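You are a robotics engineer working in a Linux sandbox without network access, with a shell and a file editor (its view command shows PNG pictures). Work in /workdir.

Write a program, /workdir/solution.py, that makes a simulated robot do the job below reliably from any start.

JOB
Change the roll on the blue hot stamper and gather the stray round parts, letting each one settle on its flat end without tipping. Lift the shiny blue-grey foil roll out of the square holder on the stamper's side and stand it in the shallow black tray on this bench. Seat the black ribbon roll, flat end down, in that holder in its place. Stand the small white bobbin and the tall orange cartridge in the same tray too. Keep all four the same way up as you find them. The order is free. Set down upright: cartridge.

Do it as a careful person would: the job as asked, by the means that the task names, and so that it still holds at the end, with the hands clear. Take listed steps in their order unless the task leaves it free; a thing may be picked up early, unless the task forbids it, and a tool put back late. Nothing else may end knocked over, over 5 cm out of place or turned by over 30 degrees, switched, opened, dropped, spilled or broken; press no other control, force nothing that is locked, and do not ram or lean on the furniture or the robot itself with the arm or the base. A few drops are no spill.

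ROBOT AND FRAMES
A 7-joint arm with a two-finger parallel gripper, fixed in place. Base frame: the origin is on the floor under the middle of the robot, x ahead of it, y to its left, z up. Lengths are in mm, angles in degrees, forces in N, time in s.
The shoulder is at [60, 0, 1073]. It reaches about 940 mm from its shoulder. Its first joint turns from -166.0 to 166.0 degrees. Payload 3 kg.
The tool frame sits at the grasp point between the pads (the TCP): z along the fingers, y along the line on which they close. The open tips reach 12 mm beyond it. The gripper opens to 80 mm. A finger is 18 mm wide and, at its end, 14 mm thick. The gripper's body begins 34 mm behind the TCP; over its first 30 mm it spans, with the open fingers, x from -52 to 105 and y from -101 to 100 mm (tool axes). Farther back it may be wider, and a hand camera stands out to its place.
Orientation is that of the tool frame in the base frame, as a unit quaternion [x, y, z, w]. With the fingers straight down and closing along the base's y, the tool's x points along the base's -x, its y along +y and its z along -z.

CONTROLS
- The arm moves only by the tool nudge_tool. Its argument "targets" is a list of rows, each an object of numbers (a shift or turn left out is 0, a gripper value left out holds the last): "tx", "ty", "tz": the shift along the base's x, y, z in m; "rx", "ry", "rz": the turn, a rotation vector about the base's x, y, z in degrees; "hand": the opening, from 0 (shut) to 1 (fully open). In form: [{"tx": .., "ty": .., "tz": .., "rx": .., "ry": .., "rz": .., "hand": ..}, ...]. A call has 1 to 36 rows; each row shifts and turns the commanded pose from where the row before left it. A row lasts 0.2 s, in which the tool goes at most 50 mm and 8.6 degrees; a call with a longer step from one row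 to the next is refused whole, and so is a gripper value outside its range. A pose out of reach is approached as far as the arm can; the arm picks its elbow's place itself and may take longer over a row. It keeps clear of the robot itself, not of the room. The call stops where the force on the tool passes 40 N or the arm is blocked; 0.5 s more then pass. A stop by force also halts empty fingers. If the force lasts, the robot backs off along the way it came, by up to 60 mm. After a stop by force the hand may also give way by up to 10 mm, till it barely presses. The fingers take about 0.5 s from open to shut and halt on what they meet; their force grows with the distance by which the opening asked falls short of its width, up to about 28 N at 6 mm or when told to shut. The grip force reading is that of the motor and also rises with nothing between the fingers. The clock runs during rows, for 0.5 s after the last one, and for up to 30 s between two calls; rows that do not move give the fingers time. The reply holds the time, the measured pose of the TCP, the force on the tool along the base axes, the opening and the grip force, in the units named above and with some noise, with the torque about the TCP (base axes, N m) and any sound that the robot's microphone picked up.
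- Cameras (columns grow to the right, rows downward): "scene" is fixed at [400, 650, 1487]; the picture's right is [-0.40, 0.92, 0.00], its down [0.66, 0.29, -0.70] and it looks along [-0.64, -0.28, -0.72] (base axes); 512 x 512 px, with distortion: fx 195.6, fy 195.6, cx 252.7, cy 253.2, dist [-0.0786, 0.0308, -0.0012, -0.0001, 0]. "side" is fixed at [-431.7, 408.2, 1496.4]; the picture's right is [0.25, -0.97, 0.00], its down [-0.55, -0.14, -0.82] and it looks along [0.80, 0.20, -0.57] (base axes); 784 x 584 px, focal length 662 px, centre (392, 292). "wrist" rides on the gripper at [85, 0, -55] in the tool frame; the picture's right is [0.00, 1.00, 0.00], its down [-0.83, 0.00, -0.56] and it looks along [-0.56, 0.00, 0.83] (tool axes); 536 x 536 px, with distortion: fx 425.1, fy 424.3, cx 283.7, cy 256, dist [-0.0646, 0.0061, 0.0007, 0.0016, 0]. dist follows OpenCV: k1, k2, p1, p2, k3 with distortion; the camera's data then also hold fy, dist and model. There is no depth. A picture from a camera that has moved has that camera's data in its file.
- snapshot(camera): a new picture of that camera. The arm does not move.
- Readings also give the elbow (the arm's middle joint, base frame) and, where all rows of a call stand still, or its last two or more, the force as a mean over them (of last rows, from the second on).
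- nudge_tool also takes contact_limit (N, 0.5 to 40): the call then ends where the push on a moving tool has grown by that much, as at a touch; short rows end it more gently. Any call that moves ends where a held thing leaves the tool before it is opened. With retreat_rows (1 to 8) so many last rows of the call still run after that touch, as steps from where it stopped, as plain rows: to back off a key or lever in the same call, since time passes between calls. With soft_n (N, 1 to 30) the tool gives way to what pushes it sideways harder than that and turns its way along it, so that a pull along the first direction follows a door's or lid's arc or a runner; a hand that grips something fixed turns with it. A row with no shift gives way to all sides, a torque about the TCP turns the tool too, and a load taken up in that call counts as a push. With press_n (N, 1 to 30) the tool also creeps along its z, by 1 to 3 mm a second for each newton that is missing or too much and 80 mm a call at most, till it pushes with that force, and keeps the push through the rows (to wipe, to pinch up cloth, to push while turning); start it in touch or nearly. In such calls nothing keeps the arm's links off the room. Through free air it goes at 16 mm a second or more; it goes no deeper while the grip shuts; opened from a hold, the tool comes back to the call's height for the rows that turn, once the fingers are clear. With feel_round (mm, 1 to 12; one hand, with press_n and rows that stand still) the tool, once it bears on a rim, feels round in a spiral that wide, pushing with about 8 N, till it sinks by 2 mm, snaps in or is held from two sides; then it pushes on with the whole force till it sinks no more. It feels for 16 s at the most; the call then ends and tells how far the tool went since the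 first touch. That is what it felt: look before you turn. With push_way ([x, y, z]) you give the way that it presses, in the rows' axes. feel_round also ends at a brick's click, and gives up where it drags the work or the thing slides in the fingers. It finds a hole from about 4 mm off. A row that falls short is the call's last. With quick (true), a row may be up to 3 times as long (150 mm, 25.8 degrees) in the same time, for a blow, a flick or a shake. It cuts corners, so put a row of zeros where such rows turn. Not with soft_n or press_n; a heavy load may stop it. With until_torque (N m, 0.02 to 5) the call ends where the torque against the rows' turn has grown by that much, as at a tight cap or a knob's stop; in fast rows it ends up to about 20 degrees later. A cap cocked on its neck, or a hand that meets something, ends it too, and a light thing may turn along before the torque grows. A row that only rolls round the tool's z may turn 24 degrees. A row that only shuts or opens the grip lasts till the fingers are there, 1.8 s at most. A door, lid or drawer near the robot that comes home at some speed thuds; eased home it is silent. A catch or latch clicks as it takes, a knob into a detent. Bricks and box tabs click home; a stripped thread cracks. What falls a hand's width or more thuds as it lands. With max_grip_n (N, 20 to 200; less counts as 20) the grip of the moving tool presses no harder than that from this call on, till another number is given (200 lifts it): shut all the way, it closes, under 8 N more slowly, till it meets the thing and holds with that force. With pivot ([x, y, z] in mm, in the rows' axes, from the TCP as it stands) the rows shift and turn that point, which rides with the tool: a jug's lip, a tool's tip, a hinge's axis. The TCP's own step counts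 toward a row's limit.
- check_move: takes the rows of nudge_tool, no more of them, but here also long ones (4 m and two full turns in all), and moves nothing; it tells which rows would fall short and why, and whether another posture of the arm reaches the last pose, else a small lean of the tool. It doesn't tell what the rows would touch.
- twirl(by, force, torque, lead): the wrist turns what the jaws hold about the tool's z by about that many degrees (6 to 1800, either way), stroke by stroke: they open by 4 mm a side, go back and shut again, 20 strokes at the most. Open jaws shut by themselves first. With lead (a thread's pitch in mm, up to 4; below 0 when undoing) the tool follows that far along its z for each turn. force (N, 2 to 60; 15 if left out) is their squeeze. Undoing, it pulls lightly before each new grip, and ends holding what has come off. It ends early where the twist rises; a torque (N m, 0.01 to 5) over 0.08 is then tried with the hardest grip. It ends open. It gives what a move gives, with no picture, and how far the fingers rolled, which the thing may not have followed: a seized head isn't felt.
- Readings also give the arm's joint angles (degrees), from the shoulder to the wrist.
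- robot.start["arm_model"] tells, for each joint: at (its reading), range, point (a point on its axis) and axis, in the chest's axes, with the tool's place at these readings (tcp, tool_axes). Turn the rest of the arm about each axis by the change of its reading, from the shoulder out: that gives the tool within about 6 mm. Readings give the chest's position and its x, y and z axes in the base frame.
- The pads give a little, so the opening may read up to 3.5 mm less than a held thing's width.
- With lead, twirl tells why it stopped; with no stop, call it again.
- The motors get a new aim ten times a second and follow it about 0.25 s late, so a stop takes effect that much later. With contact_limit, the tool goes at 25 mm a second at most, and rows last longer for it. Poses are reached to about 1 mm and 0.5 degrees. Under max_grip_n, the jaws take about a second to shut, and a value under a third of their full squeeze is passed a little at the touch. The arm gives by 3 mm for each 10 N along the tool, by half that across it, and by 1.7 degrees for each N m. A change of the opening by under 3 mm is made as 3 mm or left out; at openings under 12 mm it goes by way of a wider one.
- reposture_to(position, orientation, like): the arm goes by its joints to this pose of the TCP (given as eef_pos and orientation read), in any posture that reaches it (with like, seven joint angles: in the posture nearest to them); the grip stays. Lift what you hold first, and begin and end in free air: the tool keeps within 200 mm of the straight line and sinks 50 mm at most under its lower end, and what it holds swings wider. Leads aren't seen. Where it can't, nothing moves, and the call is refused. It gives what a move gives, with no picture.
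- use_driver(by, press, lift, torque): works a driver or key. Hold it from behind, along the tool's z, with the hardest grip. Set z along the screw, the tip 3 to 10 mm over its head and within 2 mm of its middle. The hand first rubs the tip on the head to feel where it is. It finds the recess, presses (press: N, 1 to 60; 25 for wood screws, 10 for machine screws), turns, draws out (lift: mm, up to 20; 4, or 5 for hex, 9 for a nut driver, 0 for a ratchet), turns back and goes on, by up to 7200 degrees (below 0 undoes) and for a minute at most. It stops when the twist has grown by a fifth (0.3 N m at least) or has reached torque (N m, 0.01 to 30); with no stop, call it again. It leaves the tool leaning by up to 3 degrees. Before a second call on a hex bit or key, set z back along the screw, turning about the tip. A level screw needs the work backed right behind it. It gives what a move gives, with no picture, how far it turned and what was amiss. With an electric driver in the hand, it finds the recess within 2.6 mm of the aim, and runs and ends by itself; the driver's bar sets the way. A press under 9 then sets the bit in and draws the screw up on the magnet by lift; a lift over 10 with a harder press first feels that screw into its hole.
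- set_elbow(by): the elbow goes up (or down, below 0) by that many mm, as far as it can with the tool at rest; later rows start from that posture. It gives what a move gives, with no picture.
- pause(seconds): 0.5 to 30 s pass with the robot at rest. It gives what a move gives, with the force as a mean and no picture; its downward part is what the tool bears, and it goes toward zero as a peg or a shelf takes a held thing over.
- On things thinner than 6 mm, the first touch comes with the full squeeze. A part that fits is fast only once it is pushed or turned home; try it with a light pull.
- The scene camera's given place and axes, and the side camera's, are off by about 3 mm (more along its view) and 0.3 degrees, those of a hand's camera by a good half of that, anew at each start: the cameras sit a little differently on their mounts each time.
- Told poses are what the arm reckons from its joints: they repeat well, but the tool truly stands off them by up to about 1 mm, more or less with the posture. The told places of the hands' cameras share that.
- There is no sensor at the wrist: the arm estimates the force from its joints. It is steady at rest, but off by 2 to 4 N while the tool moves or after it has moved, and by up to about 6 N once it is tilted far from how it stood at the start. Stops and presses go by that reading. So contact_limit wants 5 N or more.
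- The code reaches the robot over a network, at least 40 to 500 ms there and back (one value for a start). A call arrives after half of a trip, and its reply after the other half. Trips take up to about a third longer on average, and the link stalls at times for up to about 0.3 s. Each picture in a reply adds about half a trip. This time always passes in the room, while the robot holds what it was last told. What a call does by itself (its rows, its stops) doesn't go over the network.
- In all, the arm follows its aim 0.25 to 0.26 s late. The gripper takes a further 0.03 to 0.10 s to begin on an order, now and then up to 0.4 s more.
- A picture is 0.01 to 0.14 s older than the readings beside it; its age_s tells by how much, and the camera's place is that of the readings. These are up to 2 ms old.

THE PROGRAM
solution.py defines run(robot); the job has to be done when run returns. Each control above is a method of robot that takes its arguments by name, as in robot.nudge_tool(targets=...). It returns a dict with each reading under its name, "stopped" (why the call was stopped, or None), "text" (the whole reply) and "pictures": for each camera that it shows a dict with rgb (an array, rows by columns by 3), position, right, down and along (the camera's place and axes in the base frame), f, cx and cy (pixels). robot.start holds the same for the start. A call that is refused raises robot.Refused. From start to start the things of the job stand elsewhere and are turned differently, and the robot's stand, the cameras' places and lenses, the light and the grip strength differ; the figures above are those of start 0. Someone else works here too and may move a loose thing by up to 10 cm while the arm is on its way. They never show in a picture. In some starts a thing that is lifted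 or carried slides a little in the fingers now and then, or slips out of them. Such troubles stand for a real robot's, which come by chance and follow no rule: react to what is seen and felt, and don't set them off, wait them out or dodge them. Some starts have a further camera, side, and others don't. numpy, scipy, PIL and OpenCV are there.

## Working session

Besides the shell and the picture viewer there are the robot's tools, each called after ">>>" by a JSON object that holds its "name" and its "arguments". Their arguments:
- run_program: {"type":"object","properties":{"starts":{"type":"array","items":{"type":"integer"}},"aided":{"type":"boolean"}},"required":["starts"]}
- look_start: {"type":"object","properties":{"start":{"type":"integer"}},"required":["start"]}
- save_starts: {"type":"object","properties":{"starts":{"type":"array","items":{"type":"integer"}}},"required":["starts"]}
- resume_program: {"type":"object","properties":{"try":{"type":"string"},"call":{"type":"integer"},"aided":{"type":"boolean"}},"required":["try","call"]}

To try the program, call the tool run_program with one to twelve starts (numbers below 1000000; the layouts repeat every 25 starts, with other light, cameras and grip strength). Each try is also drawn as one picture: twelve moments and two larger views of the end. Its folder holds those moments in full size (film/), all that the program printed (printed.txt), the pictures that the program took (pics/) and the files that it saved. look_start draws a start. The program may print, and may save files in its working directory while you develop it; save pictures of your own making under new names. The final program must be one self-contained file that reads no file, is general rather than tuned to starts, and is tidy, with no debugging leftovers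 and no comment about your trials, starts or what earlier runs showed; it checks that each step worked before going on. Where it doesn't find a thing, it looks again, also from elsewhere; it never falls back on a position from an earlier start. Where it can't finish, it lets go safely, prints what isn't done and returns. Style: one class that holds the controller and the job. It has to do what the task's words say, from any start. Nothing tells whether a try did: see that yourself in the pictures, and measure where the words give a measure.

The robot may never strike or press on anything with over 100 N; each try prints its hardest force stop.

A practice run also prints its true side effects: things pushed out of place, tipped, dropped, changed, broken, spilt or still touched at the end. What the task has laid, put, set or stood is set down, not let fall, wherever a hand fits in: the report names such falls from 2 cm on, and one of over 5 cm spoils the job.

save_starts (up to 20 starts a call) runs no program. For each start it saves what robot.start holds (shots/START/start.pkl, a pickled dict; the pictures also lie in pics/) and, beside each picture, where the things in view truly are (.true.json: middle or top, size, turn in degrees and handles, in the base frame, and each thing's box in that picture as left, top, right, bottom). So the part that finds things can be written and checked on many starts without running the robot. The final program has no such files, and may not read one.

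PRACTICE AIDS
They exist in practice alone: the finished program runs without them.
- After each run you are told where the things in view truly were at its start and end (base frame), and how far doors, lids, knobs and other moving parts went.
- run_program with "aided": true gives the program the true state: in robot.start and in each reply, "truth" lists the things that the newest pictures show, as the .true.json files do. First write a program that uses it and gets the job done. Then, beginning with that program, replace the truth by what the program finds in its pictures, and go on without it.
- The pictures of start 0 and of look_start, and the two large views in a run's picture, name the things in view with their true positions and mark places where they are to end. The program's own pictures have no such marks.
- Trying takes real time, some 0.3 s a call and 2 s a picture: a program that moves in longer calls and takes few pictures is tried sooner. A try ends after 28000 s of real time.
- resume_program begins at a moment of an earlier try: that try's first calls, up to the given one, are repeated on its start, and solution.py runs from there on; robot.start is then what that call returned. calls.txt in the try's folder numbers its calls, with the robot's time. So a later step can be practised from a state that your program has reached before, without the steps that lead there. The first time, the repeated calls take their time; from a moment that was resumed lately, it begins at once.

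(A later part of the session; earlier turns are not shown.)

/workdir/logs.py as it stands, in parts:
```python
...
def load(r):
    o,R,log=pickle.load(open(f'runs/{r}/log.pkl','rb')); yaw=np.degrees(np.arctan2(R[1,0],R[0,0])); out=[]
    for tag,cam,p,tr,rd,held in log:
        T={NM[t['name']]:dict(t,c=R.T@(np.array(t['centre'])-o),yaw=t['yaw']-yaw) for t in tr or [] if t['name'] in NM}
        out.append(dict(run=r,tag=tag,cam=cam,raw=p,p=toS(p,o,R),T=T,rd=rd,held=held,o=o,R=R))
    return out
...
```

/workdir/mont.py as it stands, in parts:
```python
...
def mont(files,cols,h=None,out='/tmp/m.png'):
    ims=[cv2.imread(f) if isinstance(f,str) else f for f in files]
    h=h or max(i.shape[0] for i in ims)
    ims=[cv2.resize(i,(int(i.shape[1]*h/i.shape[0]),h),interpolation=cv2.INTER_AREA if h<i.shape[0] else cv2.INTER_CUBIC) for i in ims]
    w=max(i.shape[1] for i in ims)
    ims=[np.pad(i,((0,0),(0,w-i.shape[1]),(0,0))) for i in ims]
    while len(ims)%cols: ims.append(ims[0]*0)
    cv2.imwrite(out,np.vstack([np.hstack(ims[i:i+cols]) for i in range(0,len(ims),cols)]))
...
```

>>> {"name": "run_program", "arguments": {"starts": [46,47,48,49,50,51,52,53,54,55]}}

```text
start 46: the program ran to its end; ended at 274 s after 120 calls; force stops 0; side effects: none; picture: runs/017_start46/film.png
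truly, at the start (base frame, mm): foil roll middle [740.0, 430.0, 983.0], turned -90.0 degrees; tray middle [523.0, 314.0, 754.0], turned 81.0 degrees; ribbon roll middle [653.0, 147.0, 763.0], turned 126.0 degrees; hot stamper foil holder top [740.0, 430.0, 963.0], turned -90.0 degrees; bobbin middle [472.0, 15.0, 759.0], turned -122.0 degrees; glue cartridge middle [576.0, 104.0, 796.0], turned 15.0 degrees; hot staker heat dial middle [647.0, -91.0, 1183.0], turned to -0.0 degrees (shut 0.0, open 240.0); hot staker power switch middle [648.0, -15.0, 1183.0], turned to 0.0 degrees (shut 0.0, open 90.0); hot staker hot head middle [760.0, -57.0, 1034.0], slid to -0.0 (shut 0.0, open 74.0)
truly, at the end (base frame, mm): foil roll middle [544.0, 343.0, 767.0], turned -80.0 degrees; tray middle [523.0, 314.0, 754.0], turned 81.0 degrees; ribbon roll middle [739.0, 428.0, 983.0], turned -34.0 degrees; hot stamper foil holder top [740.0, 430.0, 963.0], turned -90.0 degrees; bobbin middle [497.0, 278.0, 763.0], turned 177.0 degrees; glue cartridge middle [569.0, 266.0, 800.0], turned 26.0 degrees; hot stamper heat dial middle [577.0, 519.0, 1183.0], turned to 0.0 degrees (shut 0.0, open 240.0); hot stamper hot head middle [689.0, 554.0, 1032.0], slid to -0.0 (shut 0.0, open 76.0); hot stamper power switch middle [578.0, 595.0, 1183.0], turned to 0.0 degrees (shut 0.0, open 90.0); set up instruction sleeve middle [1016.0, 395.0, 1327.0], turned to 0.0 degrees (shut -20.0, open 50.0); hot staker power switch middle [648.0, -15.0, 1183.0], turned to 0.0 degrees (shut 0.0, open 90.0); hot stamper right start button middle [495.0, 460.0, 813.0], slid to -0.0 (shut 0.0, open 5.0)
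truly, parts that move: hot staker heat dial turns from 0 (shut) to 240 (open) degrees: -0 at the start, -0 to -0 on the way, -0 at the end; hot staker power switch turns from 0 (shut) to 90 (open) degrees: 0 at the start, 0 to 0 on the way, 0 at the end; hot staker hot head slides from 0 (shut) to 74 (open) mm: -0 at the start, -0 to -0 on the way, -0 at the end; hot stamper heat dial turns from 0 (shut) to 240 (open) degrees: 0 at the start, 0 to 0 on the way, 0 at the end; hot stamper hot head slides from 0 (shut) to 76 (open) mm: -0 at the start, -0 to -0 on the way, -0 at the end; hot stamper power switch turns from 0 (shut) to 90 (open) degrees: 0 at the start, 0 to 0 on the way, 0 at the end; hot staker left start button slides from 0 (shut) to 5 (open) mm: -0 at the start, -0 to -0 on the way, -0 at the end; hot stamper right start button slides from 0 (shut) to 5 (open) mm: -0 at the start, -0 to -0 on the way, -0 at the end
Done: the ribbon roll is in the holder and the other three stand in the tray.

start 47: the program ran to its end; ended at 539 s after 247 calls; force stops 0; side effects: stamper foil tipped; picture: runs/017_start47/film.png
truly, at the start (base frame, mm): foil roll middle [290.0, 757.0, 983.0], turned -45.0 degrees; tray middle [231.0, 542.0, 754.0], turned -140.0 degrees; ribbon roll middle [390.0, 402.0, 763.0], turned -97.0 degrees; hot stamper foil holder top [290.0, 757.0, 963.0], turned -45.0 degrees; bobbin middle [397.0, 231.0, 759.0], turned -173.0 degrees; glue cartridge middle [443.0, 740.0, 796.0], turned 48.0 degrees; hot staker power switch middle [540.0, 377.0, 1183.0], turned to 0.0 degrees (shut 0.0, open 90.0); hot stamper heat dial middle [112.0, 704.0, 1183.0], turned to 0.0 degrees (shut 0.0, open 240.0);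 hot staker heat dial middle [593.0, 323.0, 1183.0], turned to -0.0 degrees (shut 0.0, open 240.0); hot staker hot head middle [648.0, 426.0, 1034.0], slid to -0.0 (shut 0.0, open 74.0); hot stamper hot head middle [166.0, 808.0, 1032.0], slid to -0.0 (shut 0.0, open 76.0)
truly, at the end (base frame, mm): foil roll middle [204.0, 574.0, 767.0], turned 96.0 degrees; tray middle [231.0, 542.0, 754.0], turned -141.0 degrees; ribbon roll middle [290.0, 758.0, 983.0], turned 38.0 degrees; hot stamper foil holder top [290.0, 757.0, 963.0], turned -45.0 degrees; bobbin middle [213.0, 502.0, 763.0], turned -170.0 degrees; glue cartridge middle [294.0, 531.0, 800.0], turned 63.0 degrees; hot stamper heat dial middle [112.0, 704.0, 1183.0], turned to 0.0 degrees (shut 0.0, open 240.0); hot stamper hot head middle [166.0, 808.0, 1032.0], slid to -0.0 (shut 0.0, open 76.0); set up instruction sleeve middle [510.0, 927.0, 1327.0], turned to 0.0 degrees (shut -20.0, open 50.0); hot staker power switch middle [540.0, 377.0, 1183.0], turned to 0.0 degrees (shut 0.0, open 90.0); hot stamper right start button middle [95.0, 605.0, 813.0], slid to -0.0 (shut 0.0, open 5.0)
truly, parts that move: hot staker power switch turns from 0 (shut) to 90 (open) degrees: 0 at the start, 0 to 0 on the way, 0 at the end; hot stamper heat dial turns from 0 (shut) to 240 (open) degrees: 0 at the start, 0 to 0 on the way, 0 at the end; hot staker heat dial turns from 0 (shut) to 240 (open) degrees: -0 at the start, -0 to -0 on the way, -0 at the end; hot staker hot head slides from 0 (shut) to 74 (open) mm: -0 at the start, -0 to -0 on the way, -0 at the end; hot stamper hot head slides from 0 (shut) to 76 (open) mm: -0 at the start, -0 to -0 on the way, -0 at the end; hot staker left start button slides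 from 0 (shut) to 5 (open) mm: -0 at the start, -0 to -0 on the way, -0 at the end; hot stamper right start button slides from 0 (shut) to 5 (open) mm: -0 at the start, -0 to -0 on the way, -0 at the end; set up instruction sleeve turns from -20 (shut) to 50 (open) degrees: 0 at the start, 0 to 0 on the way, 0 at the end
Setback: the bobbin has moved.
Setback: the bobbin slid in the fingers and was put back.
Setback: the foil roll slid in the fingers and was put back.
Setback: the foil roll slipped out of the fingers.
Setback: the foil roll slipped out of the fingers.
Setback: the cartridge slipped out of the fingers.
Setback: the foil roll slid in the fingers and was put back.
Done: the ribbon roll is in the holder and the other three stand in the tray.

start 48: the program ran to its end; ended at 281 s after 126 calls; force stops 0; side effects: none; picture: runs/017_start48/film.png
truly, at the start (base frame, mm): foil roll middle [590.0, 580.0, 983.0], turned -90.0 degrees; tray middle [359.0, 409.0, 754.0], turned -102.0 degrees; ribbon roll middle [346.0, 109.0, 763.0], turned 112.0 degrees; hot stamper foil holder top [590.0, 580.0, 963.0], turned -90.0 degrees; bobbin middle [421.0, 267.0, 759.0], turned -126.0 degrees; glue cartridge middle [622.0, 335.0, 796.0], turned -26.0 degrees; hot stamper heat dial middle [427.0, 669.0, 1183.0], turned to 0.0 degrees (shut 0.0, open 240.0); hot stamper power switch middle [428.0, 745.0, 1183.0], turned to 0.0 degrees (shut 0.0, open 90.0)
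truly, at the end (base frame, mm): foil roll middle [405.0, 431.0, 767.0], turned -120.0 degrees; tray middle [359.0, 409.0, 754.0], turned -102.0 degrees; ribbon roll middle [590.0, 579.0, 983.0], turned -163.0 degrees; hot stamper foil holder top [590.0, 580.0, 963.0], turned -90.0 degrees; bobbin middle [368.0, 365.0, 763.0], turned -125.0 degrees; glue cartridge middle [310.0, 418.0, 800.0], turned -37.0 degrees; hot stamper heat dial middle [427.0, 669.0, 1183.0], turned to 0.0 degrees (shut 0.0, open 240.0); hot stamper hot head middle [539.0, 704.0, 1032.0], slid to -0.0 (shut 0.0, open 76.0); hot stamper power switch middle [428.0, 745.0, 1183.0], turned to 0.0 degrees (shut 0.0, open 90.0); set up instruction sleeve middle [866.0, 545.0, 1327.0], turned to 0.0 degrees (shut -20.0, open 50.0); hot staker power switch middle [498.0, 135.0, 1183.0], turned to 0.0 degrees (shut 0.0, open 90.0); hot stamper right start button middle [345.0, 610.0, 813.0], slid to -0.0 (shut 0.0, open 5.0)
truly, parts that move: hot stamper heat dial turns from 0 (shut) to 240 (open) degrees: 0 at the start, 0 to 0 on the way, 0 at the end; hot stamper power switch turns from 0 (shut) to 90 (open) degrees: 0 at the start, 0 to 0 on the way, 0 at the end; hot stamper hot head slides from 0 (shut) to 76 (open) mm: -0 at the start, -0 to -0 on the way, -0 at the end; hot staker hot head slides from 0 (shut) to 74 (open) mm: -0 at the start, -0 to -0 on the way, -0 at the end; hot staker left start button slides from 0 (shut) to 5 (open) mm: -0 at the start, -0 to -0 on the way, -0 at the end; hot stamper right start button slides from 0 (shut) to 5 (open) mm: -0 at the start, -0 to -0 on the way, -0 at the end; set up instruction sleeve turns from -20 (shut) to 50 (open) degrees: 0 at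 the start, 0 to 0 on the way, 0 at the end; hot staker right start button slides from 0 (shut) to 5 (open) mm: -0 at the start, -0 to -0 on the way, -0 at the end
Setback: the arm fell short.
Done: the ribbon roll is in the holder and the other three stand in the tray.

start 49: the program ran to its end; ended at 277 s after 124 calls; force stops 0; side effects: none; picture: runs/017_start49/film.png
truly, at the start (base frame, mm): foil roll middle [590.0, 580.0, 983.0], turned -90.0 degrees; tray middle [345.0, 461.0, 754.0], turned 71.0 degrees; ribbon roll middle [344.0, 19.0, 763.0], turned -92.0 degrees; hot stamper foil holder top [590.0, 580.0, 963.0], turned -90.0 degrees; bobbin middle [551.0, 433.0, 759.0], turned -90.0 degrees; glue cartridge middle [669.0, 450.0, 796.0], turned -99.0 degrees; hot staker power switch middle [498.0, 135.0, 1183.0], turned to 0.0 degrees (shut 0.0, open 90.0); hot staker heat dial middle [497.0, 59.0, 1183.0], turned to -0.0 degrees (shut 0.0, open 240.0); hot staker hot head middle [610.0, 93.0, 1034.0], slid to -0.0 (shut 0.0, open 74.0); hot staker left start button middle [415.0, 190.0, 813.0], slid to -0.0 (shut 0.0, open 5.0); daily check instruction sleeve middle [866.0, 145.0, 1327.0], turned to 0.0 degrees (shut -2.0, open 50.0)
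truly, at the end (base frame, mm): foil roll middle [322.0, 436.0, 767.0], turned -70.0 degrees; tray middle [345.0, 461.0, 754.0], turned 71.0 degrees; ribbon roll middle [590.0, 580.0, 983.0], turned -72.0 degrees; hot stamper foil holder top [590.0, 580.0, 963.0], turned -90.0 degrees; bobbin middle [379.0, 492.0, 763.0], turned -80.0 degrees; glue cartridge middle [380.0, 406.0, 800.0], turned -90.0 degrees; hot stamper heat dial middle [427.0, 669.0, 1183.0], turned to 0.0 degrees (shut 0.0, open 240.0); hot stamper hot head middle [539.0, 704.0, 1032.0], slid to -0.0 (shut 0.0, open 76.0); hot stamper power switch middle [428.0, 745.0, 1183.0], turned to 0.0 degrees (shut 0.0, open 90.0); set up instruction sleeve middle [866.0, 545.0, 1327.0], turned to 0.0 degrees (shut -20.0, open 50.0); hot stamping instruction sleeve middle [540.0, 865.0, 1438.0], turned to 0.0 degrees (shut -12.0, open 50.0); hot staker power switch middle [498.0, 135.0, 1183.0], turned to 0.0 degrees (shut 0.0, open 90.0); hot stamper right start button middle [345.0, 610.0, 813.0], slid to -0.0 (shut 0.0, open 5.0)
truly, parts that move: hot staker power switch turns from 0 (shut) to 90 (open) degrees: 0 at the start, 0 to 0 on the way, 0 at the end; hot staker heat dial turns from 0 (shut) to 240 (open) degrees: -0 at the start, -0 to -0 on the way, -0 at the end; hot staker hot head slides from 0 (shut) to 74 (open) mm: -0 at the start, -0 to -0 on the way, -0 at the end; hot staker left start button slides from 0 (shut) to 5 (open) mm: -0 at the start, -0 to -0 on the way, -0 at the end; daily check instruction sleeve turns from -2 (shut) to 50 (open) degrees: 0 at the start, 0 to 0 on the way, 0 at the end; hot staker right start button slides from 0 (shut) to 5 (open) mm: -0 at the start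, -0 to -0 on the way, -0 at the end; hot stamper heat dial turns from 0 (shut) to 240 (open) degrees: 0 at the start, 0 to 0 on the way, 0 at the end; hot stamper hot head slides from 0 (shut) to 76 (open) mm: -0 at the start, -0 to -0 on the way, -0 at the end
Done: the ribbon roll is in the holder and the other three stand in the tray.

start 50: the program ran to its end; ended at 263 s after 120 calls; force stops 0; side effects: none; picture: runs/017_start50/film.png
truly, at the start (base frame, mm): foil roll middle [219.0, 827.0, 983.0], turned -45.0 degrees; tray middle [174.0, 593.0, 754.0], turned -95.0 degrees; ribbon roll middle [414.0, 303.0, 763.0], turned -157.0 degrees; hot stamper foil holder top [219.0, 827.0, 963.0], turned -45.0 degrees; bobbin middle [311.0, 325.0, 759.0], turned -163.0 degrees; glue cartridge middle [389.0, 799.0, 796.0], turned -80.0 degrees; hot stamper heat dial middle [41.0, 775.0, 1183.0], turned to 0.0 degrees (shut 0.0, open 240.0); hot stamper power switch middle [-12.0, 830.0, 1183.0], turned to 0.0 degrees (shut 0.0, open 90.0); hot stamper hot head middle [96.0, 879.0, 1032.0], slid to -0.0 (shut 0.0, open 76.0)
truly, at the end (base frame, mm): foil roll middle [216.0, 622.0, 767.0], turned 55.0 degrees; tray middle [174.0, 593.0, 754.0], turned -95.0 degrees; ribbon roll middle [218.0, 827.0, 983.0], turned -92.0 degrees; hot stamper foil holder top [219.0, 827.0, 963.0], turned -45.0 degrees; bobbin middle [186.0, 552.0, 763.0], turned -124.0 degrees; glue cartridge middle [126.0, 639.0, 800.0], turned -80.0 degrees; hot stamper heat dial middle [41.0, 775.0, 1183.0], turned to 0.0 degrees (shut 0.0, open 240.0); hot stamper hot head middle [96.0, 879.0, 1032.0], slid to -0.0 (shut 0.0, open 76.0); hot stamper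 power switch middle [-12.0, 830.0, 1183.0], turned to 0.0 degrees (shut 0.0, open 90.0); set up instruction sleeve middle [440.0, 998.0, 1327.0], turned to 0.0 degrees (shut -20.0, open 50.0); hot staker power switch middle [469.0, 448.0, 1183.0], turned to 0.0 degrees (shut 0.0, open 90.0); hot stamper right start button middle [25.0, 675.0, 813.0], slid to -0.0 (shut 0.0, open 5.0); hot stamping instruction sleeve middle [-17.0, 993.0, 1438.0], turned to 0.0 degrees (shut -12.0, open 50.0)
truly, parts that move: hot stamper heat dial turns from 0 (shut) to 240 (open) degrees: 0 at the start, 0 to 0 on the way, 0 at the end; hot stamper power switch turns from 0 (shut) to 90 (open) degrees: 0 at the start, 0 to 0 on the way, 0 at the end; hot stamper hot head slides from 0 (shut) to 76 (open) mm: -0 at the start, -0 to -0 on the way, -0 at the end; hot stamper right start button slides from 0 (shut) to 5 (open) mm: -0 at the start, -0 to -0 on the way, -0 at the end; hot staker power switch turns from 0 (shut) to 90 (open) degrees: 0 at the start, 0 to 0 on the way, 0 at the end; hot staker heat dial turns from 0 (shut) to 240 (open) degrees: -0 at the start, -0 to -0 on the way, -0 at the end; hot staker hot head slides from 0 (shut) to 74 (open) mm: -0 at the start, -0 to -0 on the way, -0 at the end; hot staker left start button slides from 0 (shut) to 5 (open) mm: -0 at the start, -0 to -0 on the way, -0 at the end
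Done: the ribbon roll is in the holder and the other three stand in the tray.

start 51: the program ran to its end; ended at 311 s after 136 calls; force stops 0; side effects: none; picture: runs/017_start51/film.png
truly, at the start (base frame, mm): foil roll middle [255.0, 721.0, 983.0], turned -45.0 degrees; tray middle [251.0, 456.0, 754.0], turned -42.0 degrees; ribbon roll middle [298.0, 256.0, 763.0], turned 98.0 degrees; hot stamper foil holder top [255.0, 721.0, 963.0], turned -45.0 degrees; bobbin middle [356.0, 390.0, 759.0], turned 39.0 degrees; glue cartridge middle [341.0, 624.0, 796.0], turned -107.0 degrees; hot stamper hot head middle [131.0, 773.0, 1032.0], slid to -0.0 (shut 0.0, open 76.0); hot staker power switch middle [504.0, 342.0, 1183.0], turned to 0.0 degrees (shut 0.0, open 90.0); hot stamper right start button middle [60.0, 569.0, 813.0], slid to -0.0 (shut 0.0, open 5.0); hot staker heat dial middle [557.0, 287.0, 1183.0], turned to -0.0 degrees (shut 0.0, open 240.0)
truly, at the end (base frame, mm): foil roll middle [199.0, 445.0, 767.0], turned -65.0 degrees; tray middle [251.0, 456.0, 754.0], turned -42.0 degrees; ribbon roll middle [255.0, 721.0, 983.0], turned 98.0 degrees; hot stamper foil holder top [255.0, 721.0, 963.0], turned -45.0 degrees; bobbin middle [292.0, 444.0, 763.0], turned 28.0 degrees; glue cartridge middle [254.0, 521.0, 800.0], turned -106.0 degrees; hot stamper hot head middle [131.0, 773.0, 1032.0], slid to -0.0 (shut 0.0, open 76.0); hot stamper right start button middle [60.0, 569.0, 813.0], slid to -0.0 (shut 0.0, open 5.0); set up instruction sleeve middle [475.0, 892.0, 1327.0], turned to 0.0 degrees (shut -20.0, open 50.0); hot staker power switch middle [504.0, 342.0, 1183.0], turned to 0.0 degrees (shut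 0.0, open 90.0); hot stamping instruction sleeve middle [18.0, 887.0, 1438.0], turned to 0.0 degrees (shut -12.0, open 50.0)
truly, parts that move: hot stamper hot head slides from 0 (shut) to 76 (open) mm: -0 at the start, -0 to -0 on the way, -0 at the end; hot staker power switch turns from 0 (shut) to 90 (open) degrees: 0 at the start, 0 to 0 on the way, 0 at the end; hot stamper right start button slides from 0 (shut) to 5 (open) mm: -0 at the start, -0 to -0 on the way, -0 at the end; hot staker heat dial turns from 0 (shut) to 240 (open) degrees: -0 at the start, -0 to -0 on the way, -0 at the end; hot staker hot head slides from 0 (shut) to 74 (open) mm: -0 at the start, -0 to -0 on the way, -0 at the end; hot staker left start button slides from 0 (shut) to 5 (open) mm: -0 at the start, -0 to -0 on the way, -0 at the end; set up instruction sleeve turns from -20 (shut) to 50 (open) degrees: 0 at the start, 0 to 0 on the way, 0 at the end; hot stamping instruction sleeve turns from -12 (shut) to 50 (open) degrees: 0 at the start, 0 to 0 on the way, 0 at the end
Setback: the cartridge slid in the fingers and was put back.
Done: the ribbon roll is in the holder and the other three stand in the tray.

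start 52: the program ran to its end; ended at 256 s after 119 calls; force stops 0; side effects: none; picture: runs/017_start52/film.png
truly, at the start (base frame, mm): foil roll middle [325.0, 721.0, 983.0], turned -45.0 degrees; tray middle [224.0, 475.0, 754.0], turned 147.0 degrees; ribbon roll middle [448.0, 518.0, 763.0], turned -120.0 degrees; hot stamper foil holder top [325.0, 721.0, 963.0], turned -45.0 degrees; bobbin middle [381.0, 624.0, 759.0], turned -50.0 degrees; glue cartridge middle [526.0, 465.0, 796.0], turned -4.0 degrees; hot stamper heat dial middle [147.0, 669.0, 1183.0], turned to 0.0 degrees (shut 0.0, open 240.0); hot stamper power switch middle [95.0, 724.0, 1183.0], turned to 0.0 degrees (shut 0.0, open 90.0)
truly, at the end (base frame, mm): foil roll middle [228.0, 422.0, 767.0], turned -65.0 degrees; tray middle [224.0, 475.0, 754.0], turned 147.0 degrees; ribbon roll middle [325.0, 722.0, 983.0], turned -40.0 degrees; hot stamper foil holder top [325.0, 721.0, 963.0], turned -45.0 degrees; bobbin middle [269.0, 469.0, 763.0], turned -50.0 degrees; glue cartridge middle [217.0, 541.0, 800.0], turned 16.0 degrees; hot stamper heat dial middle [147.0, 669.0, 1183.0], turned to 0.0 degrees (shut 0.0, open 240.0); hot stamper hot head middle [202.0, 772.0, 1032.0], slid to -0.0 (shut 0.0, open 76.0); hot stamper power switch middle [95.0, 724.0, 1183.0], turned to 0.0 degrees (shut 0.0, open 90.0); set up instruction sleeve middle [546.0, 892.0, 1327.0], turned to 0.0 degrees (shut -20.0, open 50.0); hot staker power switch middle [575.0, 342.0, 1183.0], turned to 0.0 degrees (shut 0.0, open 90.0); hot stamper right start button middle [131.0, 569.0, 813.0], slid to -0.0 (shut 0.0, open 5.0); hot stamping instruction sleeve middle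 [89.0, 887.0, 1438.0], turned to 0.0 degrees (shut -12.0, open 50.0)
truly, parts that move: hot stamper heat dial turns from 0 (shut) to 240 (open) degrees: 0 at the start, 0 to 0 on the way, 0 at the end; hot stamper power switch turns from 0 (shut) to 90 (open) degrees: 0 at the start, 0 to 0 on the way, 0 at the end; hot staker power switch turns from 0 (shut) to 90 (open) degrees: 0 at the start, 0 to 0 on the way, 0 at the end; hot staker heat dial turns from 0 (shut) to 240 (open) degrees: -0 at the start, -0 to -0 on the way, -0 at the end; hot staker hot head slides from 0 (shut) to 74 (open) mm: -0 at the start, -0 to -0 on the way, -0 at the end; hot stamper hot head slides from 0 (shut) to 76 (open) mm: -0 at the start, -0 to -0 on the way, -0 at the end; hot staker left start button slides from 0 (shut) to 5 (open) mm: -0 at the start, -0 to -0 on the way, -0 at the end; set up instruction sleeve turns from -20 (shut) to 50 (open) degrees: 0 at the start, 0 to 0 on the way, 0 at the end
Done: the ribbon roll is in the holder and the other three stand in the tray.

start 53: the program ran to its end; ended at 827 s after 323 calls; force stops 0; side effects: none; picture: runs/017_start53/film.png
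truly, at the start (base frame, mm): foil roll middle [790.0, 480.0, 983.0], turned -90.0 degrees; tray middle [570.0, 323.0, 754.0], turned 168.0 degrees; ribbon roll middle [528.0, 76.0, 763.0], turned -121.0 degrees; hot stamper foil holder top [790.0, 480.0, 963.0], turned -90.0 degrees; bobbin middle [643.0, 182.0, 759.0], turned 22.0 degrees; glue cartridge middle [853.0, 421.0, 796.0], turned -59.0 degrees; hot staker power switch middle [698.0, 35.0, 1183.0], turned to 0.0 degrees (shut 0.0, open 90.0); hot staker heat dial middle [697.0, -41.0, 1183.0], turned to -0.0 degrees (shut 0.0, open 240.0); hot staker left start button middle [615.0, 90.0, 813.0], slid to -0.0 (shut 0.0, open 5.0); hot stamper heat dial middle [627.0, 569.0, 1183.0], turned to 0.0 degrees (shut 0.0, open 240.0); hot staker hot head middle [810.0, -7.0, 1034.0], slid to -0.0 (shut 0.0, open 74.0)
truly, at the end (base frame, mm): foil roll middle [592.0, 277.0, 767.0], turned -126.0 degrees; tray middle [570.0, 323.0, 754.0], turned 168.0 degrees; ribbon roll middle [790.0, 479.0, 983.0], turned -85.0 degrees; hot stamper foil holder top [790.0, 480.0, 963.0], turned -90.0 degrees; bobbin middle [535.0, 352.0, 763.0], turned -175.0 degrees; glue cartridge middle [619.0, 371.0, 800.0], turned -9.0 degrees; hot staker power switch middle [698.0, 35.0, 1183.0], turned to 0.0 degrees (shut 0.0, open 90.0); hot stamper heat dial middle [627.0, 569.0, 1183.0], turned to 0.0 degrees (shut 0.0, open 240.0); hot staker heat dial middle [697.0, -41.0, 1183.0], turned to -0.0 degrees (shut 0.0, open 240.0); hot stamper hot head middle [739.0, 604.0, 1032.0], slid to -0.0 (shut 0.0, open 76.0); hot staker hot head middle [810.0, -7.0, 1034.0], slid to -0.0 (shut 0.0, open 74.0); hot stamper power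 switch middle [628.0, 645.0, 1183.0], turned to 0.0 degrees (shut 0.0, open 90.0); hot staker left start button middle [615.0, 90.0, 813.0], slid to -0.0 (shut 0.0, open 5.0); hot stamper right start button middle [545.0, 510.0, 813.0], slid to -0.0 (shut 0.0, open 5.0)
truly, parts that move: hot staker power switch turns from 0 (shut) to 90 (open) degrees: 0 at the start, 0 to 0 on the way, 0 at the end; hot staker heat dial turns from 0 (shut) to 240 (open) degrees: -0 at the start, -0 to -0 on the way, -0 at the end; hot staker left start button slides from 0 (shut) to 5 (open) mm: -0 at the start, -0 to -0 on the way, -0 at the end; hot stamper heat dial turns from 0 (shut) to 240 (open) degrees: 0 at the start, 0 to 0 on the way, 0 at the end; hot staker hot head slides from 0 (shut) to 74 (open) mm: -0 at the start, -0 to -0 on the way, -0 at the end; hot stamper hot head slides from 0 (shut) to 76 (open) mm: -0 at the start, -0 to -0 on the way, -0 at the end; hot stamper power switch turns from 0 (shut) to 90 (open) degrees: 0 at the start, 0 to 0 on the way, 0 at the end; set up instruction sleeve turns from -20 (shut) to 50 (open) degrees: 0 at the start, 0 to 0 on the way, 0 at the end
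Setback: the bobbin slipped out of the fingers.
Setback: the bobbin slipped out of the fingers.
Setback: the place for the bobbin has changed.
Setback: the place for the bobbin has changed.
Setback: the place for the bobbin has changed.
Setback: the place for the bobbin has changed.
Setback: the place for the bobbin has changed.
Done: the ribbon roll is in the holder and the other three stand in the tray.

start 54: the program ran to its end; ended at 293 s after 135 calls; force stops 0; side effects: none; picture: runs/017_start54/film.png
truly, at the start (base frame, mm): foil roll middle [690.0, 180.0, 983.0], turned -90.0 degrees; tray middle [652.0, 54.0, 754.0], turned -132.0 degrees; ribbon roll middle [520.0, -138.0, 763.0], turned 27.0 degrees; hot stamper foil holder top [690.0, 180.0, 963.0], turned -90.0 degrees; bobbin middle [419.0, -254.0, 759.0], turned -105.0 degrees; glue cartridge middle [669.0, -134.0, 796.0], turned 86.0 degrees; hot staker power switch middle [598.0, -265.0, 1183.0], turned to 0.0 degrees (shut 0.0, open 90.0); hot staker heat dial middle [597.0, -341.0, 1183.0], turned to -0.0 degrees (shut 0.0, open 240.0); hot staker hot head middle [710.0, -307.0, 1034.0], slid to -0.0 (shut 0.0, open 74.0)
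truly, at the end (base frame, mm): foil roll middle [683.0, 30.0, 767.0], turned -50.0 degrees; tray middle [652.0, 54.0, 754.0], turned -132.0 degrees; ribbon roll middle [690.0, 178.0, 983.0], turned 79.0 degrees; hot stamper foil holder top [690.0, 180.0, 963.0], turned -90.0 degrees; bobbin middle [614.0, 42.0, 763.0], turned -55.0 degrees; glue cartridge middle [643.0, 121.0, 800.0], turned -162.0 degrees; hot stamper hot head middle [639.0, 304.0, 1032.0], slid to -0.0 (shut 0.0, open 76.0); set up instruction sleeve middle [966.0, 145.0, 1327.0], turned to 0.0 degrees (shut -20.0, open 50.0); hot staker power switch middle [598.0, -265.0, 1183.0], turned to 0.0 degrees (shut 0.0, open 90.0); hot stamping instruction sleeve middle [640.0, 465.0, 1438.0], turned to 0.0 degrees (shut -12.0, open 50.0); hot stamper right start button middle [445.0, 210.0, 813.0], slid to -0.0 (shut 0.0, open 5.0)
truly, parts that move: hot staker power switch turns from 0 (shut) to 90 (open) degrees: 0 at the start, 0 to 0 on the way, 0 at the end; hot staker heat dial turns from 0 (shut) to 240 (open) degrees: -0 at the start, -0 to -0 on the way, -0 at the end; hot staker hot head slides from 0 (shut) to 74 (open) mm: -0 at the start, -0 to -0 on the way, -0 at the end; hot staker left start button slides from 0 (shut) to 5 (open) mm: -0 at the start, -0 to -0 on the way, -0 at the end; hot staker right start button slides from 0 (shut) to 5 (open) mm: -0 at the start, -0 to -0 on the way, -0 at the end; hot stamper heat dial turns from 0 (shut) to 240 (open) degrees: 0 at the start, 0 to 0 on the way, 0 at the end; hot stamper hot head slides from 0 (shut) to 76 (open) mm: -0 at the start, -0 to -0 on the way, -0 at the end; hot stamper power switch turns from 0 (shut) to 90 (open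) degrees: 0 at the start, 0 to 0 on the way, 0 at the end
Setback: the way to the foil roll is too tight.
Setback: the ribbon roll is not where it was.
Done: the ribbon roll is in the holder and the other three stand in the tray.

start 55: the program ran to its end; ended at 272 s after 120 calls; force stops 0; side effects: none; picture: runs/017_start55/film.png
truly, at the start (base frame, mm): foil roll middle [640.0, 280.0, 983.0], turned -90.0 degrees; tray middle [413.0, 152.0, 754.0], turned 121.0 degrees; ribbon roll middle [556.0, -47.0, 763.0], turned 51.0 degrees; hot stamper foil holder top [640.0, 280.0, 963.0], turned -90.0 degrees; bobbin middle [641.0, 61.0, 759.0], turned -115.0 degrees; glue cartridge middle [753.0, 59.0, 796.0], turned 135.0 degrees; hot staker power switch middle [548.0, -165.0, 1183.0], turned to 0.0 degrees (shut 0.0, open 90.0); hot staker heat dial middle [547.0, -241.0, 1183.0], turned to -0.0 degrees (shut 0.0, open 240.0); hot staker hot head middle [660.0, -207.0, 1034.0], slid to -0.0 (shut 0.0, open 74.0); hot staker left start button middle [465.0, -110.0, 813.0], slid to -0.0 (shut 0.0, open 5.0); hot stamper heat dial middle [477.0, 369.0, 1183.0], turned to 0.0 degrees (shut 0.0, open 240.0)
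truly, at the end (base frame, mm): foil roll middle [397.0, 104.0, 767.0], turned -90.0 degrees; tray middle [414.0, 151.0, 754.0], turned 121.0 degrees; ribbon roll middle [641.0, 280.0, 983.0], turned -164.0 degrees; hot stamper foil holder top [640.0, 280.0, 963.0], turned -90.0 degrees; bobbin middle [453.0, 127.0, 763.0], turned -116.0 degrees; glue cartridge middle [438.0, 212.0, 800.0], turned 136.0 degrees; hot stamper heat dial middle [477.0, 369.0, 1183.0], turned to 0.0 degrees (shut 0.0, open 240.0); hot stamper hot head middle [589.0, 404.0, 1032.0], slid to -0.0 (shut 0.0, open 76.0); hot stamper power switch middle [478.0, 445.0, 1183.0], turned to 0.0 degrees (shut 0.0, open 90.0); set up instruction sleeve middle [916.0, 245.0, 1327.0], turned to 0.0 degrees (shut -20.0, open 50.0); hot staker power switch middle [548.0, -165.0, 1183.0], turned to 0.0 degrees (shut 0.0, open 90.0); hot stamper right start button middle [395.0, 310.0, 813.0], slid to -0.0 (shut 0.0, open 5.0)
truly, parts that move: hot staker power switch turns from 0 (shut) to 90 (open) degrees: 0 at the start, 0 to 0 on the way, 0 at the end; hot staker heat dial turns from 0 (shut) to 240 (open) degrees: -0 at the start, -0 to -0 on the way, -0 at the end; hot staker hot head slides from 0 (shut) to 74 (open) mm: -0 at the start, -0 to -0 on the way, -0 at the end; hot staker left start button slides from 0 (shut) to 5 (open) mm: -0 at the start, -0 to -0 on the way, -0 at the end; hot stamper heat dial turns from 0 (shut) to 240 (open) degrees: 0 at the start, 0 to 0 on the way, 0 at the end; hot stamper hot head slides from 0 (shut) to 76 (open) mm: -0 at the start, -0 to -0 on the way, -0 at the end; hot stamper power switch turns from 0 (shut) to 90 (open) degrees: 0 at the start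, 0 to 0 on the way, 0 at the end; hot stamper right start button slides from 0 (shut) to 5 (open) mm: -0 at the start, -0 to -0 on the way, -0 at the end
Done: the ribbon roll is in the holder and the other three stand in the tray.
```

```bash
cd /workdir && ls runs/017_start47 runs/017_start47/pics | head -20; ls runs/017_start47/pics | wc -l; grep -vE "snapshot" runs/017_start47/calls.txt | cut -c1-170 | sed -n 1,12p; grep -nE "left the tool" runs/017_start47/calls.txt | cut -c1-250
```

```text
runs/017_start47:
calls.txt
film
film.png
pics
printed.txt
solution.py

runs/017_start47/pics:
000_scene.json
000_scene.png
000_side.json
000_side.png
000_wrist.json
000_wrist.png
003_wrist.json
003_wrist.png
005_wrist.json
005_wrist.png
010_wrist.json
186
1 5.5 s nudge_tool
3 9.4 s nudge_tool
5 18.1 s nudge_tool
6 25.4 s nudge_tool
8 29.1 s nudge_tool
9 35.4 s nudge_tool
10 36.5 s nudge_tool
12 40.6 s nudge_tool
13 46.7 s nudge_tool
15 49.8 s nudge_tool
17 52.0 s nudge_tool
19 53.9 s nudge_tool
```

View /workdir/runs/017_start47/film.png

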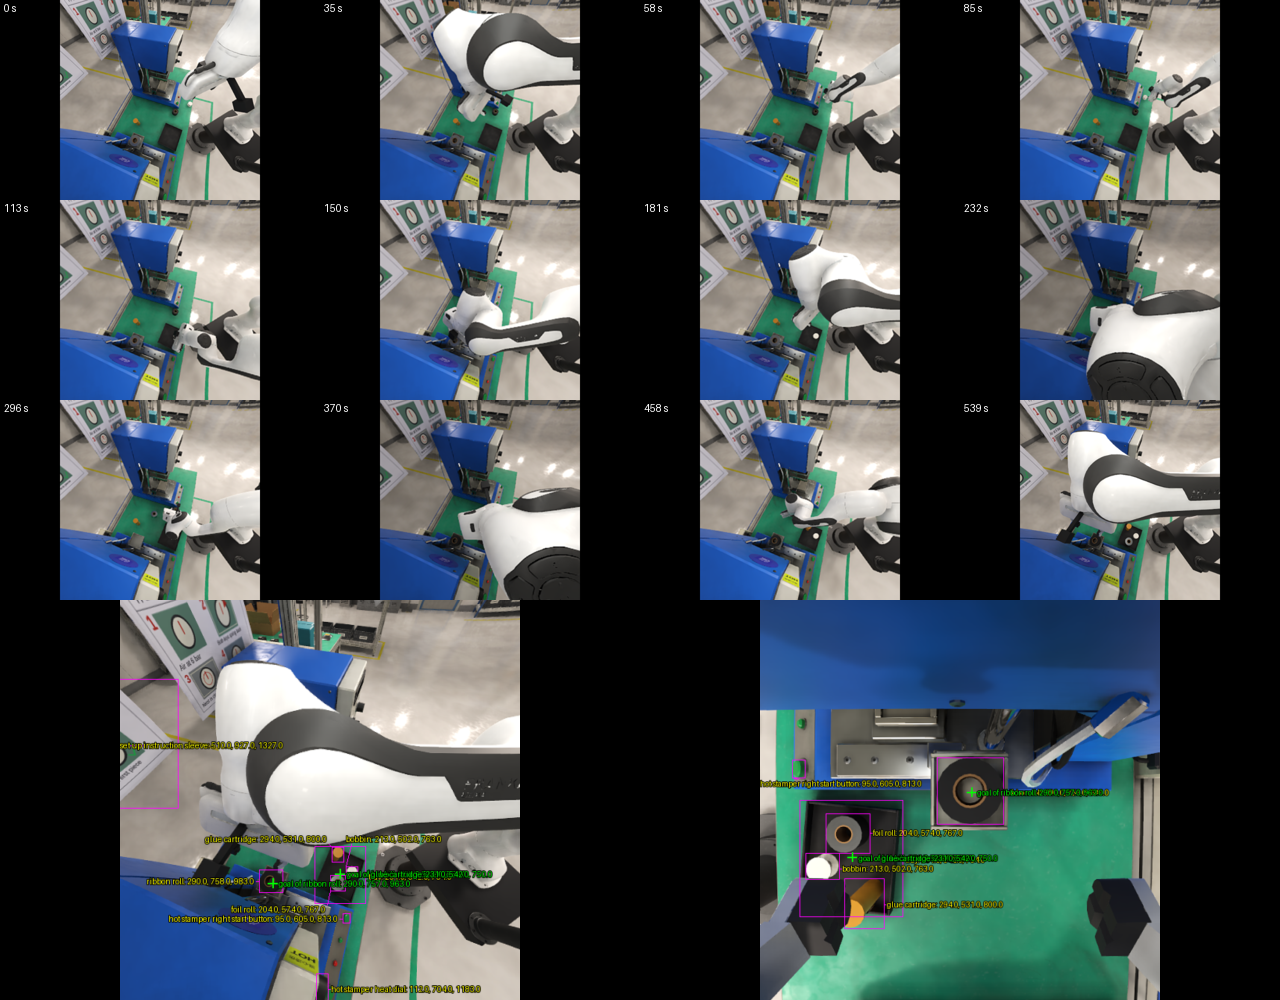

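```bash
cd /workdir && awk '$1>=60 && $1<=165' runs/017_start47/calls.txt | tr '\n' ';' | sed 's/nudge_tool/n/g;s/snapshot/S/g;s/ s / /g'; echo; ls runs/017_start47/pics/*wrist.png | xargs -n1 basename | cut -c1-3 | tr '\n' ' '; cat runs/017_start47/pics/010_wrist.json | head -c 600; cat mont.py
```

```text
60 142.0 n;61 147.4 n;62 147.7 S;63 150.4 n;64 150.6 S;65 152.8 n;66 153.0 S;67 154.8 n;68 155.0 S;69 156.9 n;70 159.2 n;71 159.4 S;72 163.8 n;73 164.8 n;74 168.3 n;75 172.9 n;76 174.0 n;77 174.2 S;78 181.4 n;79 185.9 n;80 186.1 S;81 188.6 set_elbow;82 190.7 n;83 193.4 n;84 198.3 n;85 203.2 n;86 203.4 S;87 206.3 n;88 206.5 S;89 208.9 n;90 209.1 S;91 210.9 n;92 211.1 S;93 213.2 n;94 215.7 n;95 215.9 S;96 220.3 n;97 225.7 n;98 227.1 n;99 227.3 S;100 232.0 n;101 237.9 n;102 243.8 n;103 244.0 S;104 246.9 n;105 247.1 S;106 249.1 n;107 249.2 S;108 250.8 n;109 251.0 S;110 252.9 n;111 255.1 n;112 255.3 S;113 259.2 n;114 259.4 S;115 261.9 n;116 266.9 n;117 268.4 n;118 268.6 S;119 273.9 n;120 281.3 n;121 284.8 n;122 285.0 S;123 287.8 n;124 288.0 S;125 290.0 n;126 290.2 S;127 291.8 n;128 292.0 S;129 293.9 n;130 296.4 n;131 296.6 S;132 304.5 n;133 304.7 S;134 310.5 n;135 310.7 S;136 314.3 n;137 314.5 S;138 316.8 n;139 317.0 S;140 322.8 n;141 323.7 n;142 326.2 n;143 326.4 S;144 330.5 n;145 333.1 n;146 334.3 n;147 334.5 S;148 337.4 n;149 343.9 n;150 344.1 S;151 346.9 n;152 347.1 S;153 349.2 n;154 349.4 S;155 351.3 n;156 351.5 S;157 353.5 n;158 355.8 n;159 356.0 S;160 360.4 n;161 360.6 S;162 363.1 n;163 368.3 n;164 369.6 n;165 369.8 S;
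000 003 005 010 015 020 022 025 027 031 039 045 047 050 052 056 058 061 063 066 071 075 081 084 086 088 092 099 103 110 113 115 117 120 125 130 133 135 137 140 142 147 152 154 156 158 162 164 166 169 171 175 180 183 185 187 190 193 195 199 204 209 211 213 215 218 220 223 225 227 231 235 238 240 242 244 247 254 257 259 262 264 267 269 271 273 275 280 283 285 289 {"position": [336.8, 188.2, 904.5], "right": [-0.5745, 0.8185, 0.0003], "down": [0.7147, 0.5014, 0.4875], "along": [0.3989, 0.2803, -0.8731], "f": 425.1, "cx": 283.7, "cy": 256.0, "fy": 424.3, "dist": [-0.0646, 0.0061, 0.0007, 0.0016, 0], "model": "radial", "age_s": 0.041}import sys,cv2,numpy as np
def mont(files,cols,h=None,out='/tmp/m.png'):
    ims=[cv2.imread(f) if isinstance(f,str) else f for f in files]
    h=h or max(i.shape[0] for i in ims)
    ims=[cv2.resize(i,(int(i.shape[1]*h/i.shape[0]),h),interpolation=cv2.INTER_AREA if h<i.shape[0] else cv2.INTER_CUBIC) for i in ims]
    w=max(i.shape[1] for i in ims)
    ims=[np.pad(i,((0,0),(0,w-i.shape[1]),(0,0))) for i in ims]
    while len(ims)%cols: ims.append(ims[0]*0)
    cv2.imwrite(out,np.vstack([np.hstack(ims[i:i+cols]) for i in range(0,len(ims),cols)]))
if __name__=='__main__': mont(sys.argv[3:],int(sys.argv[1]),int(sys.argv[2]))
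```

```bash
cd /workdir/runs/017_start47/pics && python3 /workdir/mont.py 4 330 092_wrist.png 099_wrist.png 103_wrist.png 113_wrist.png 115_wrist.png 117_wrist.png 120_wrist.png 125_wrist.png 133_wrist.png 135_wrist.png 137_wrist.png 142_wrist.png; for f in 081 084 086 088 092 099 103 110 113 115 117 120 125 130 133 135 137 140 142; do echo $f $(python3 -c "import json;print(json.load(open('${f}_wrist.json'))['position'])"); done
```

```text
081 [350.1, 623.9, 1054.6]
084 [340.7, 647.2, 1018.0]
086 [335.4, 659.3, 998.9]
088 [331.0, 666.0, 988.5]
092 [332.3, 665.8, 1020.9]
099 [387.6, 501.1, 1258.0]
103 [287.7, 759.2, 1262.6]
110 [351.4, 624.9, 1055.2]
113 [339.6, 647.3, 1018.1]
115 [335.8, 660.2, 998.7]
117 [332.5, 666.4, 987.9]
120 [332.4, 666.4, 1020.1]
125 [353.8, 563.7, 1262.6]
130 [422.3, 624.7, 881.5]
133 [429.7, 616.0, 839.3]
135 [435.4, 614.5, 814.7]
137 [437.3, 611.1, 803.2]
140 [437.7, 611.9, 836.4]
142 [416.7, 618.8, 843.1]
```

View /tmp/m.png

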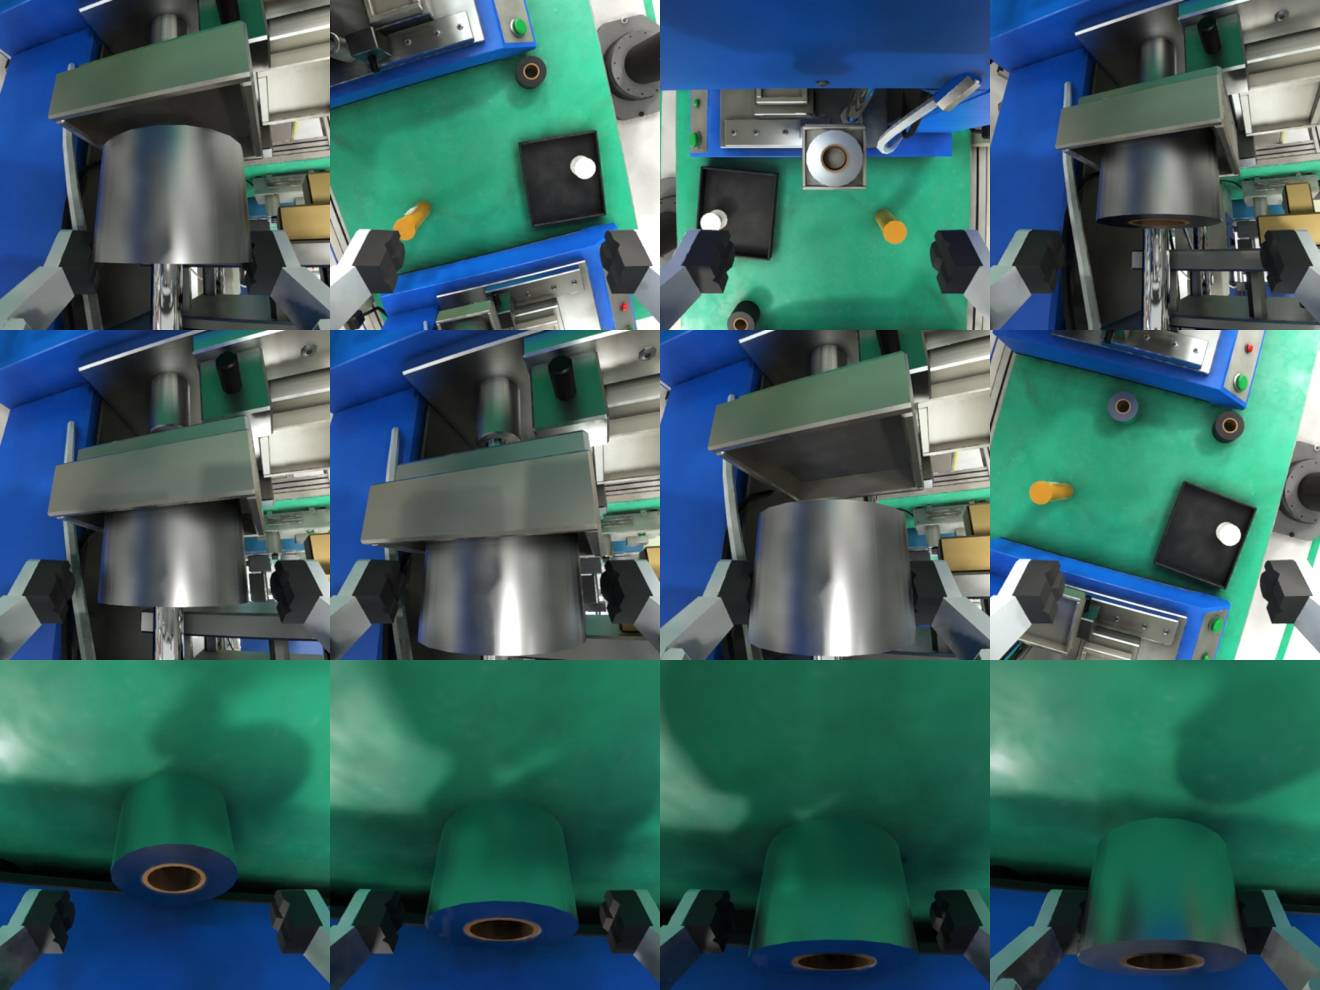

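```bash
cd /workdir && python3 - <<'E'
import cv2,numpy as np
from mont import mont
P='runs/017_start47/pics/%s_wrist.png'
def crop(n,cx,cy,r,g=1.0):
    im=cv2.imread(P%n); im=cv2.copyMakeBorder(im,200,200,200,200,0); c=im[cy+200-r:cy+200+r,cx+200-r:cx+200+r]
    return (255*(c/255.)**g).astype('uint8')
mont([crop('103',283,258,60),crop('289',283,258,220),crop('133',283,340,125,.7),crop('120',283,400,135,.7),crop('092',283,320,135,.7),crop('142',283,370,140,.7)],3,430)
E
```

```text
(no output)
```

View /tmp/m.png

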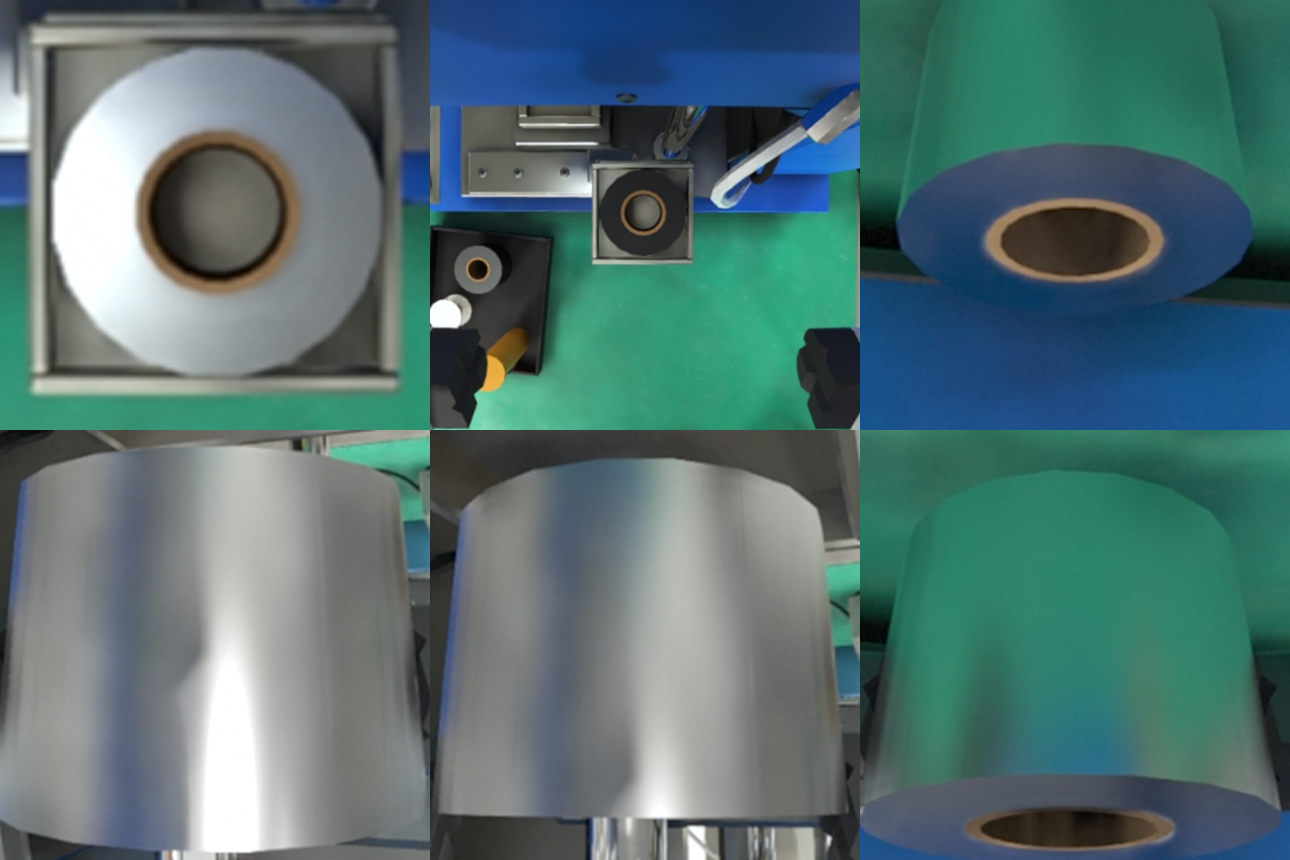

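```bash
cd /workdir && awk '$1<=215' runs/017_start53/calls.txt | tr '\n' ';' | sed 's/nudge_tool/n/g;s/snapshot/S/g;s/ s / /g' | tr ';' '\n' | grep -E "S$|elbow" | awk '{printf "%s ",$2}'; echo; cd runs/017_start53/pics; ls *wrist.png | wc -l;  python3 /workdir/mont.py 8 165 $(ls *wrist.png | sed -n 4,59p)
```

```text
9.4 12.8 25.9 28.9 31.1 32.9 37.3 43.6 52.6 58.5 74.9 77.8 80.3 82.3 86.7 91.1 97.2 101.2 103.8 114.1 123.6 136.7 139.9 142.3 144.2 148.9 154.7 162.9 167.3 169.8 181.3 187.3 195.9 198.9 201.2 203.2 207.2 211.3 216.5 219.6 222.1 231.7 239.8 247.8 270.1 280.9 283.5 285.3 286.9 291.0 301.7 310.0 312.1 321.1 324.4 326.9 328.9 333.7 337.5 340.7 343.3 345.8 356.3 364.5 372.9 376.2 378.6 380.7 385.5 393.8 397.7 402.3 412.9 418.5 424.6 432.6 443.1 456.4 462.9 469.6 485.5 494.1 515.9 
127
```

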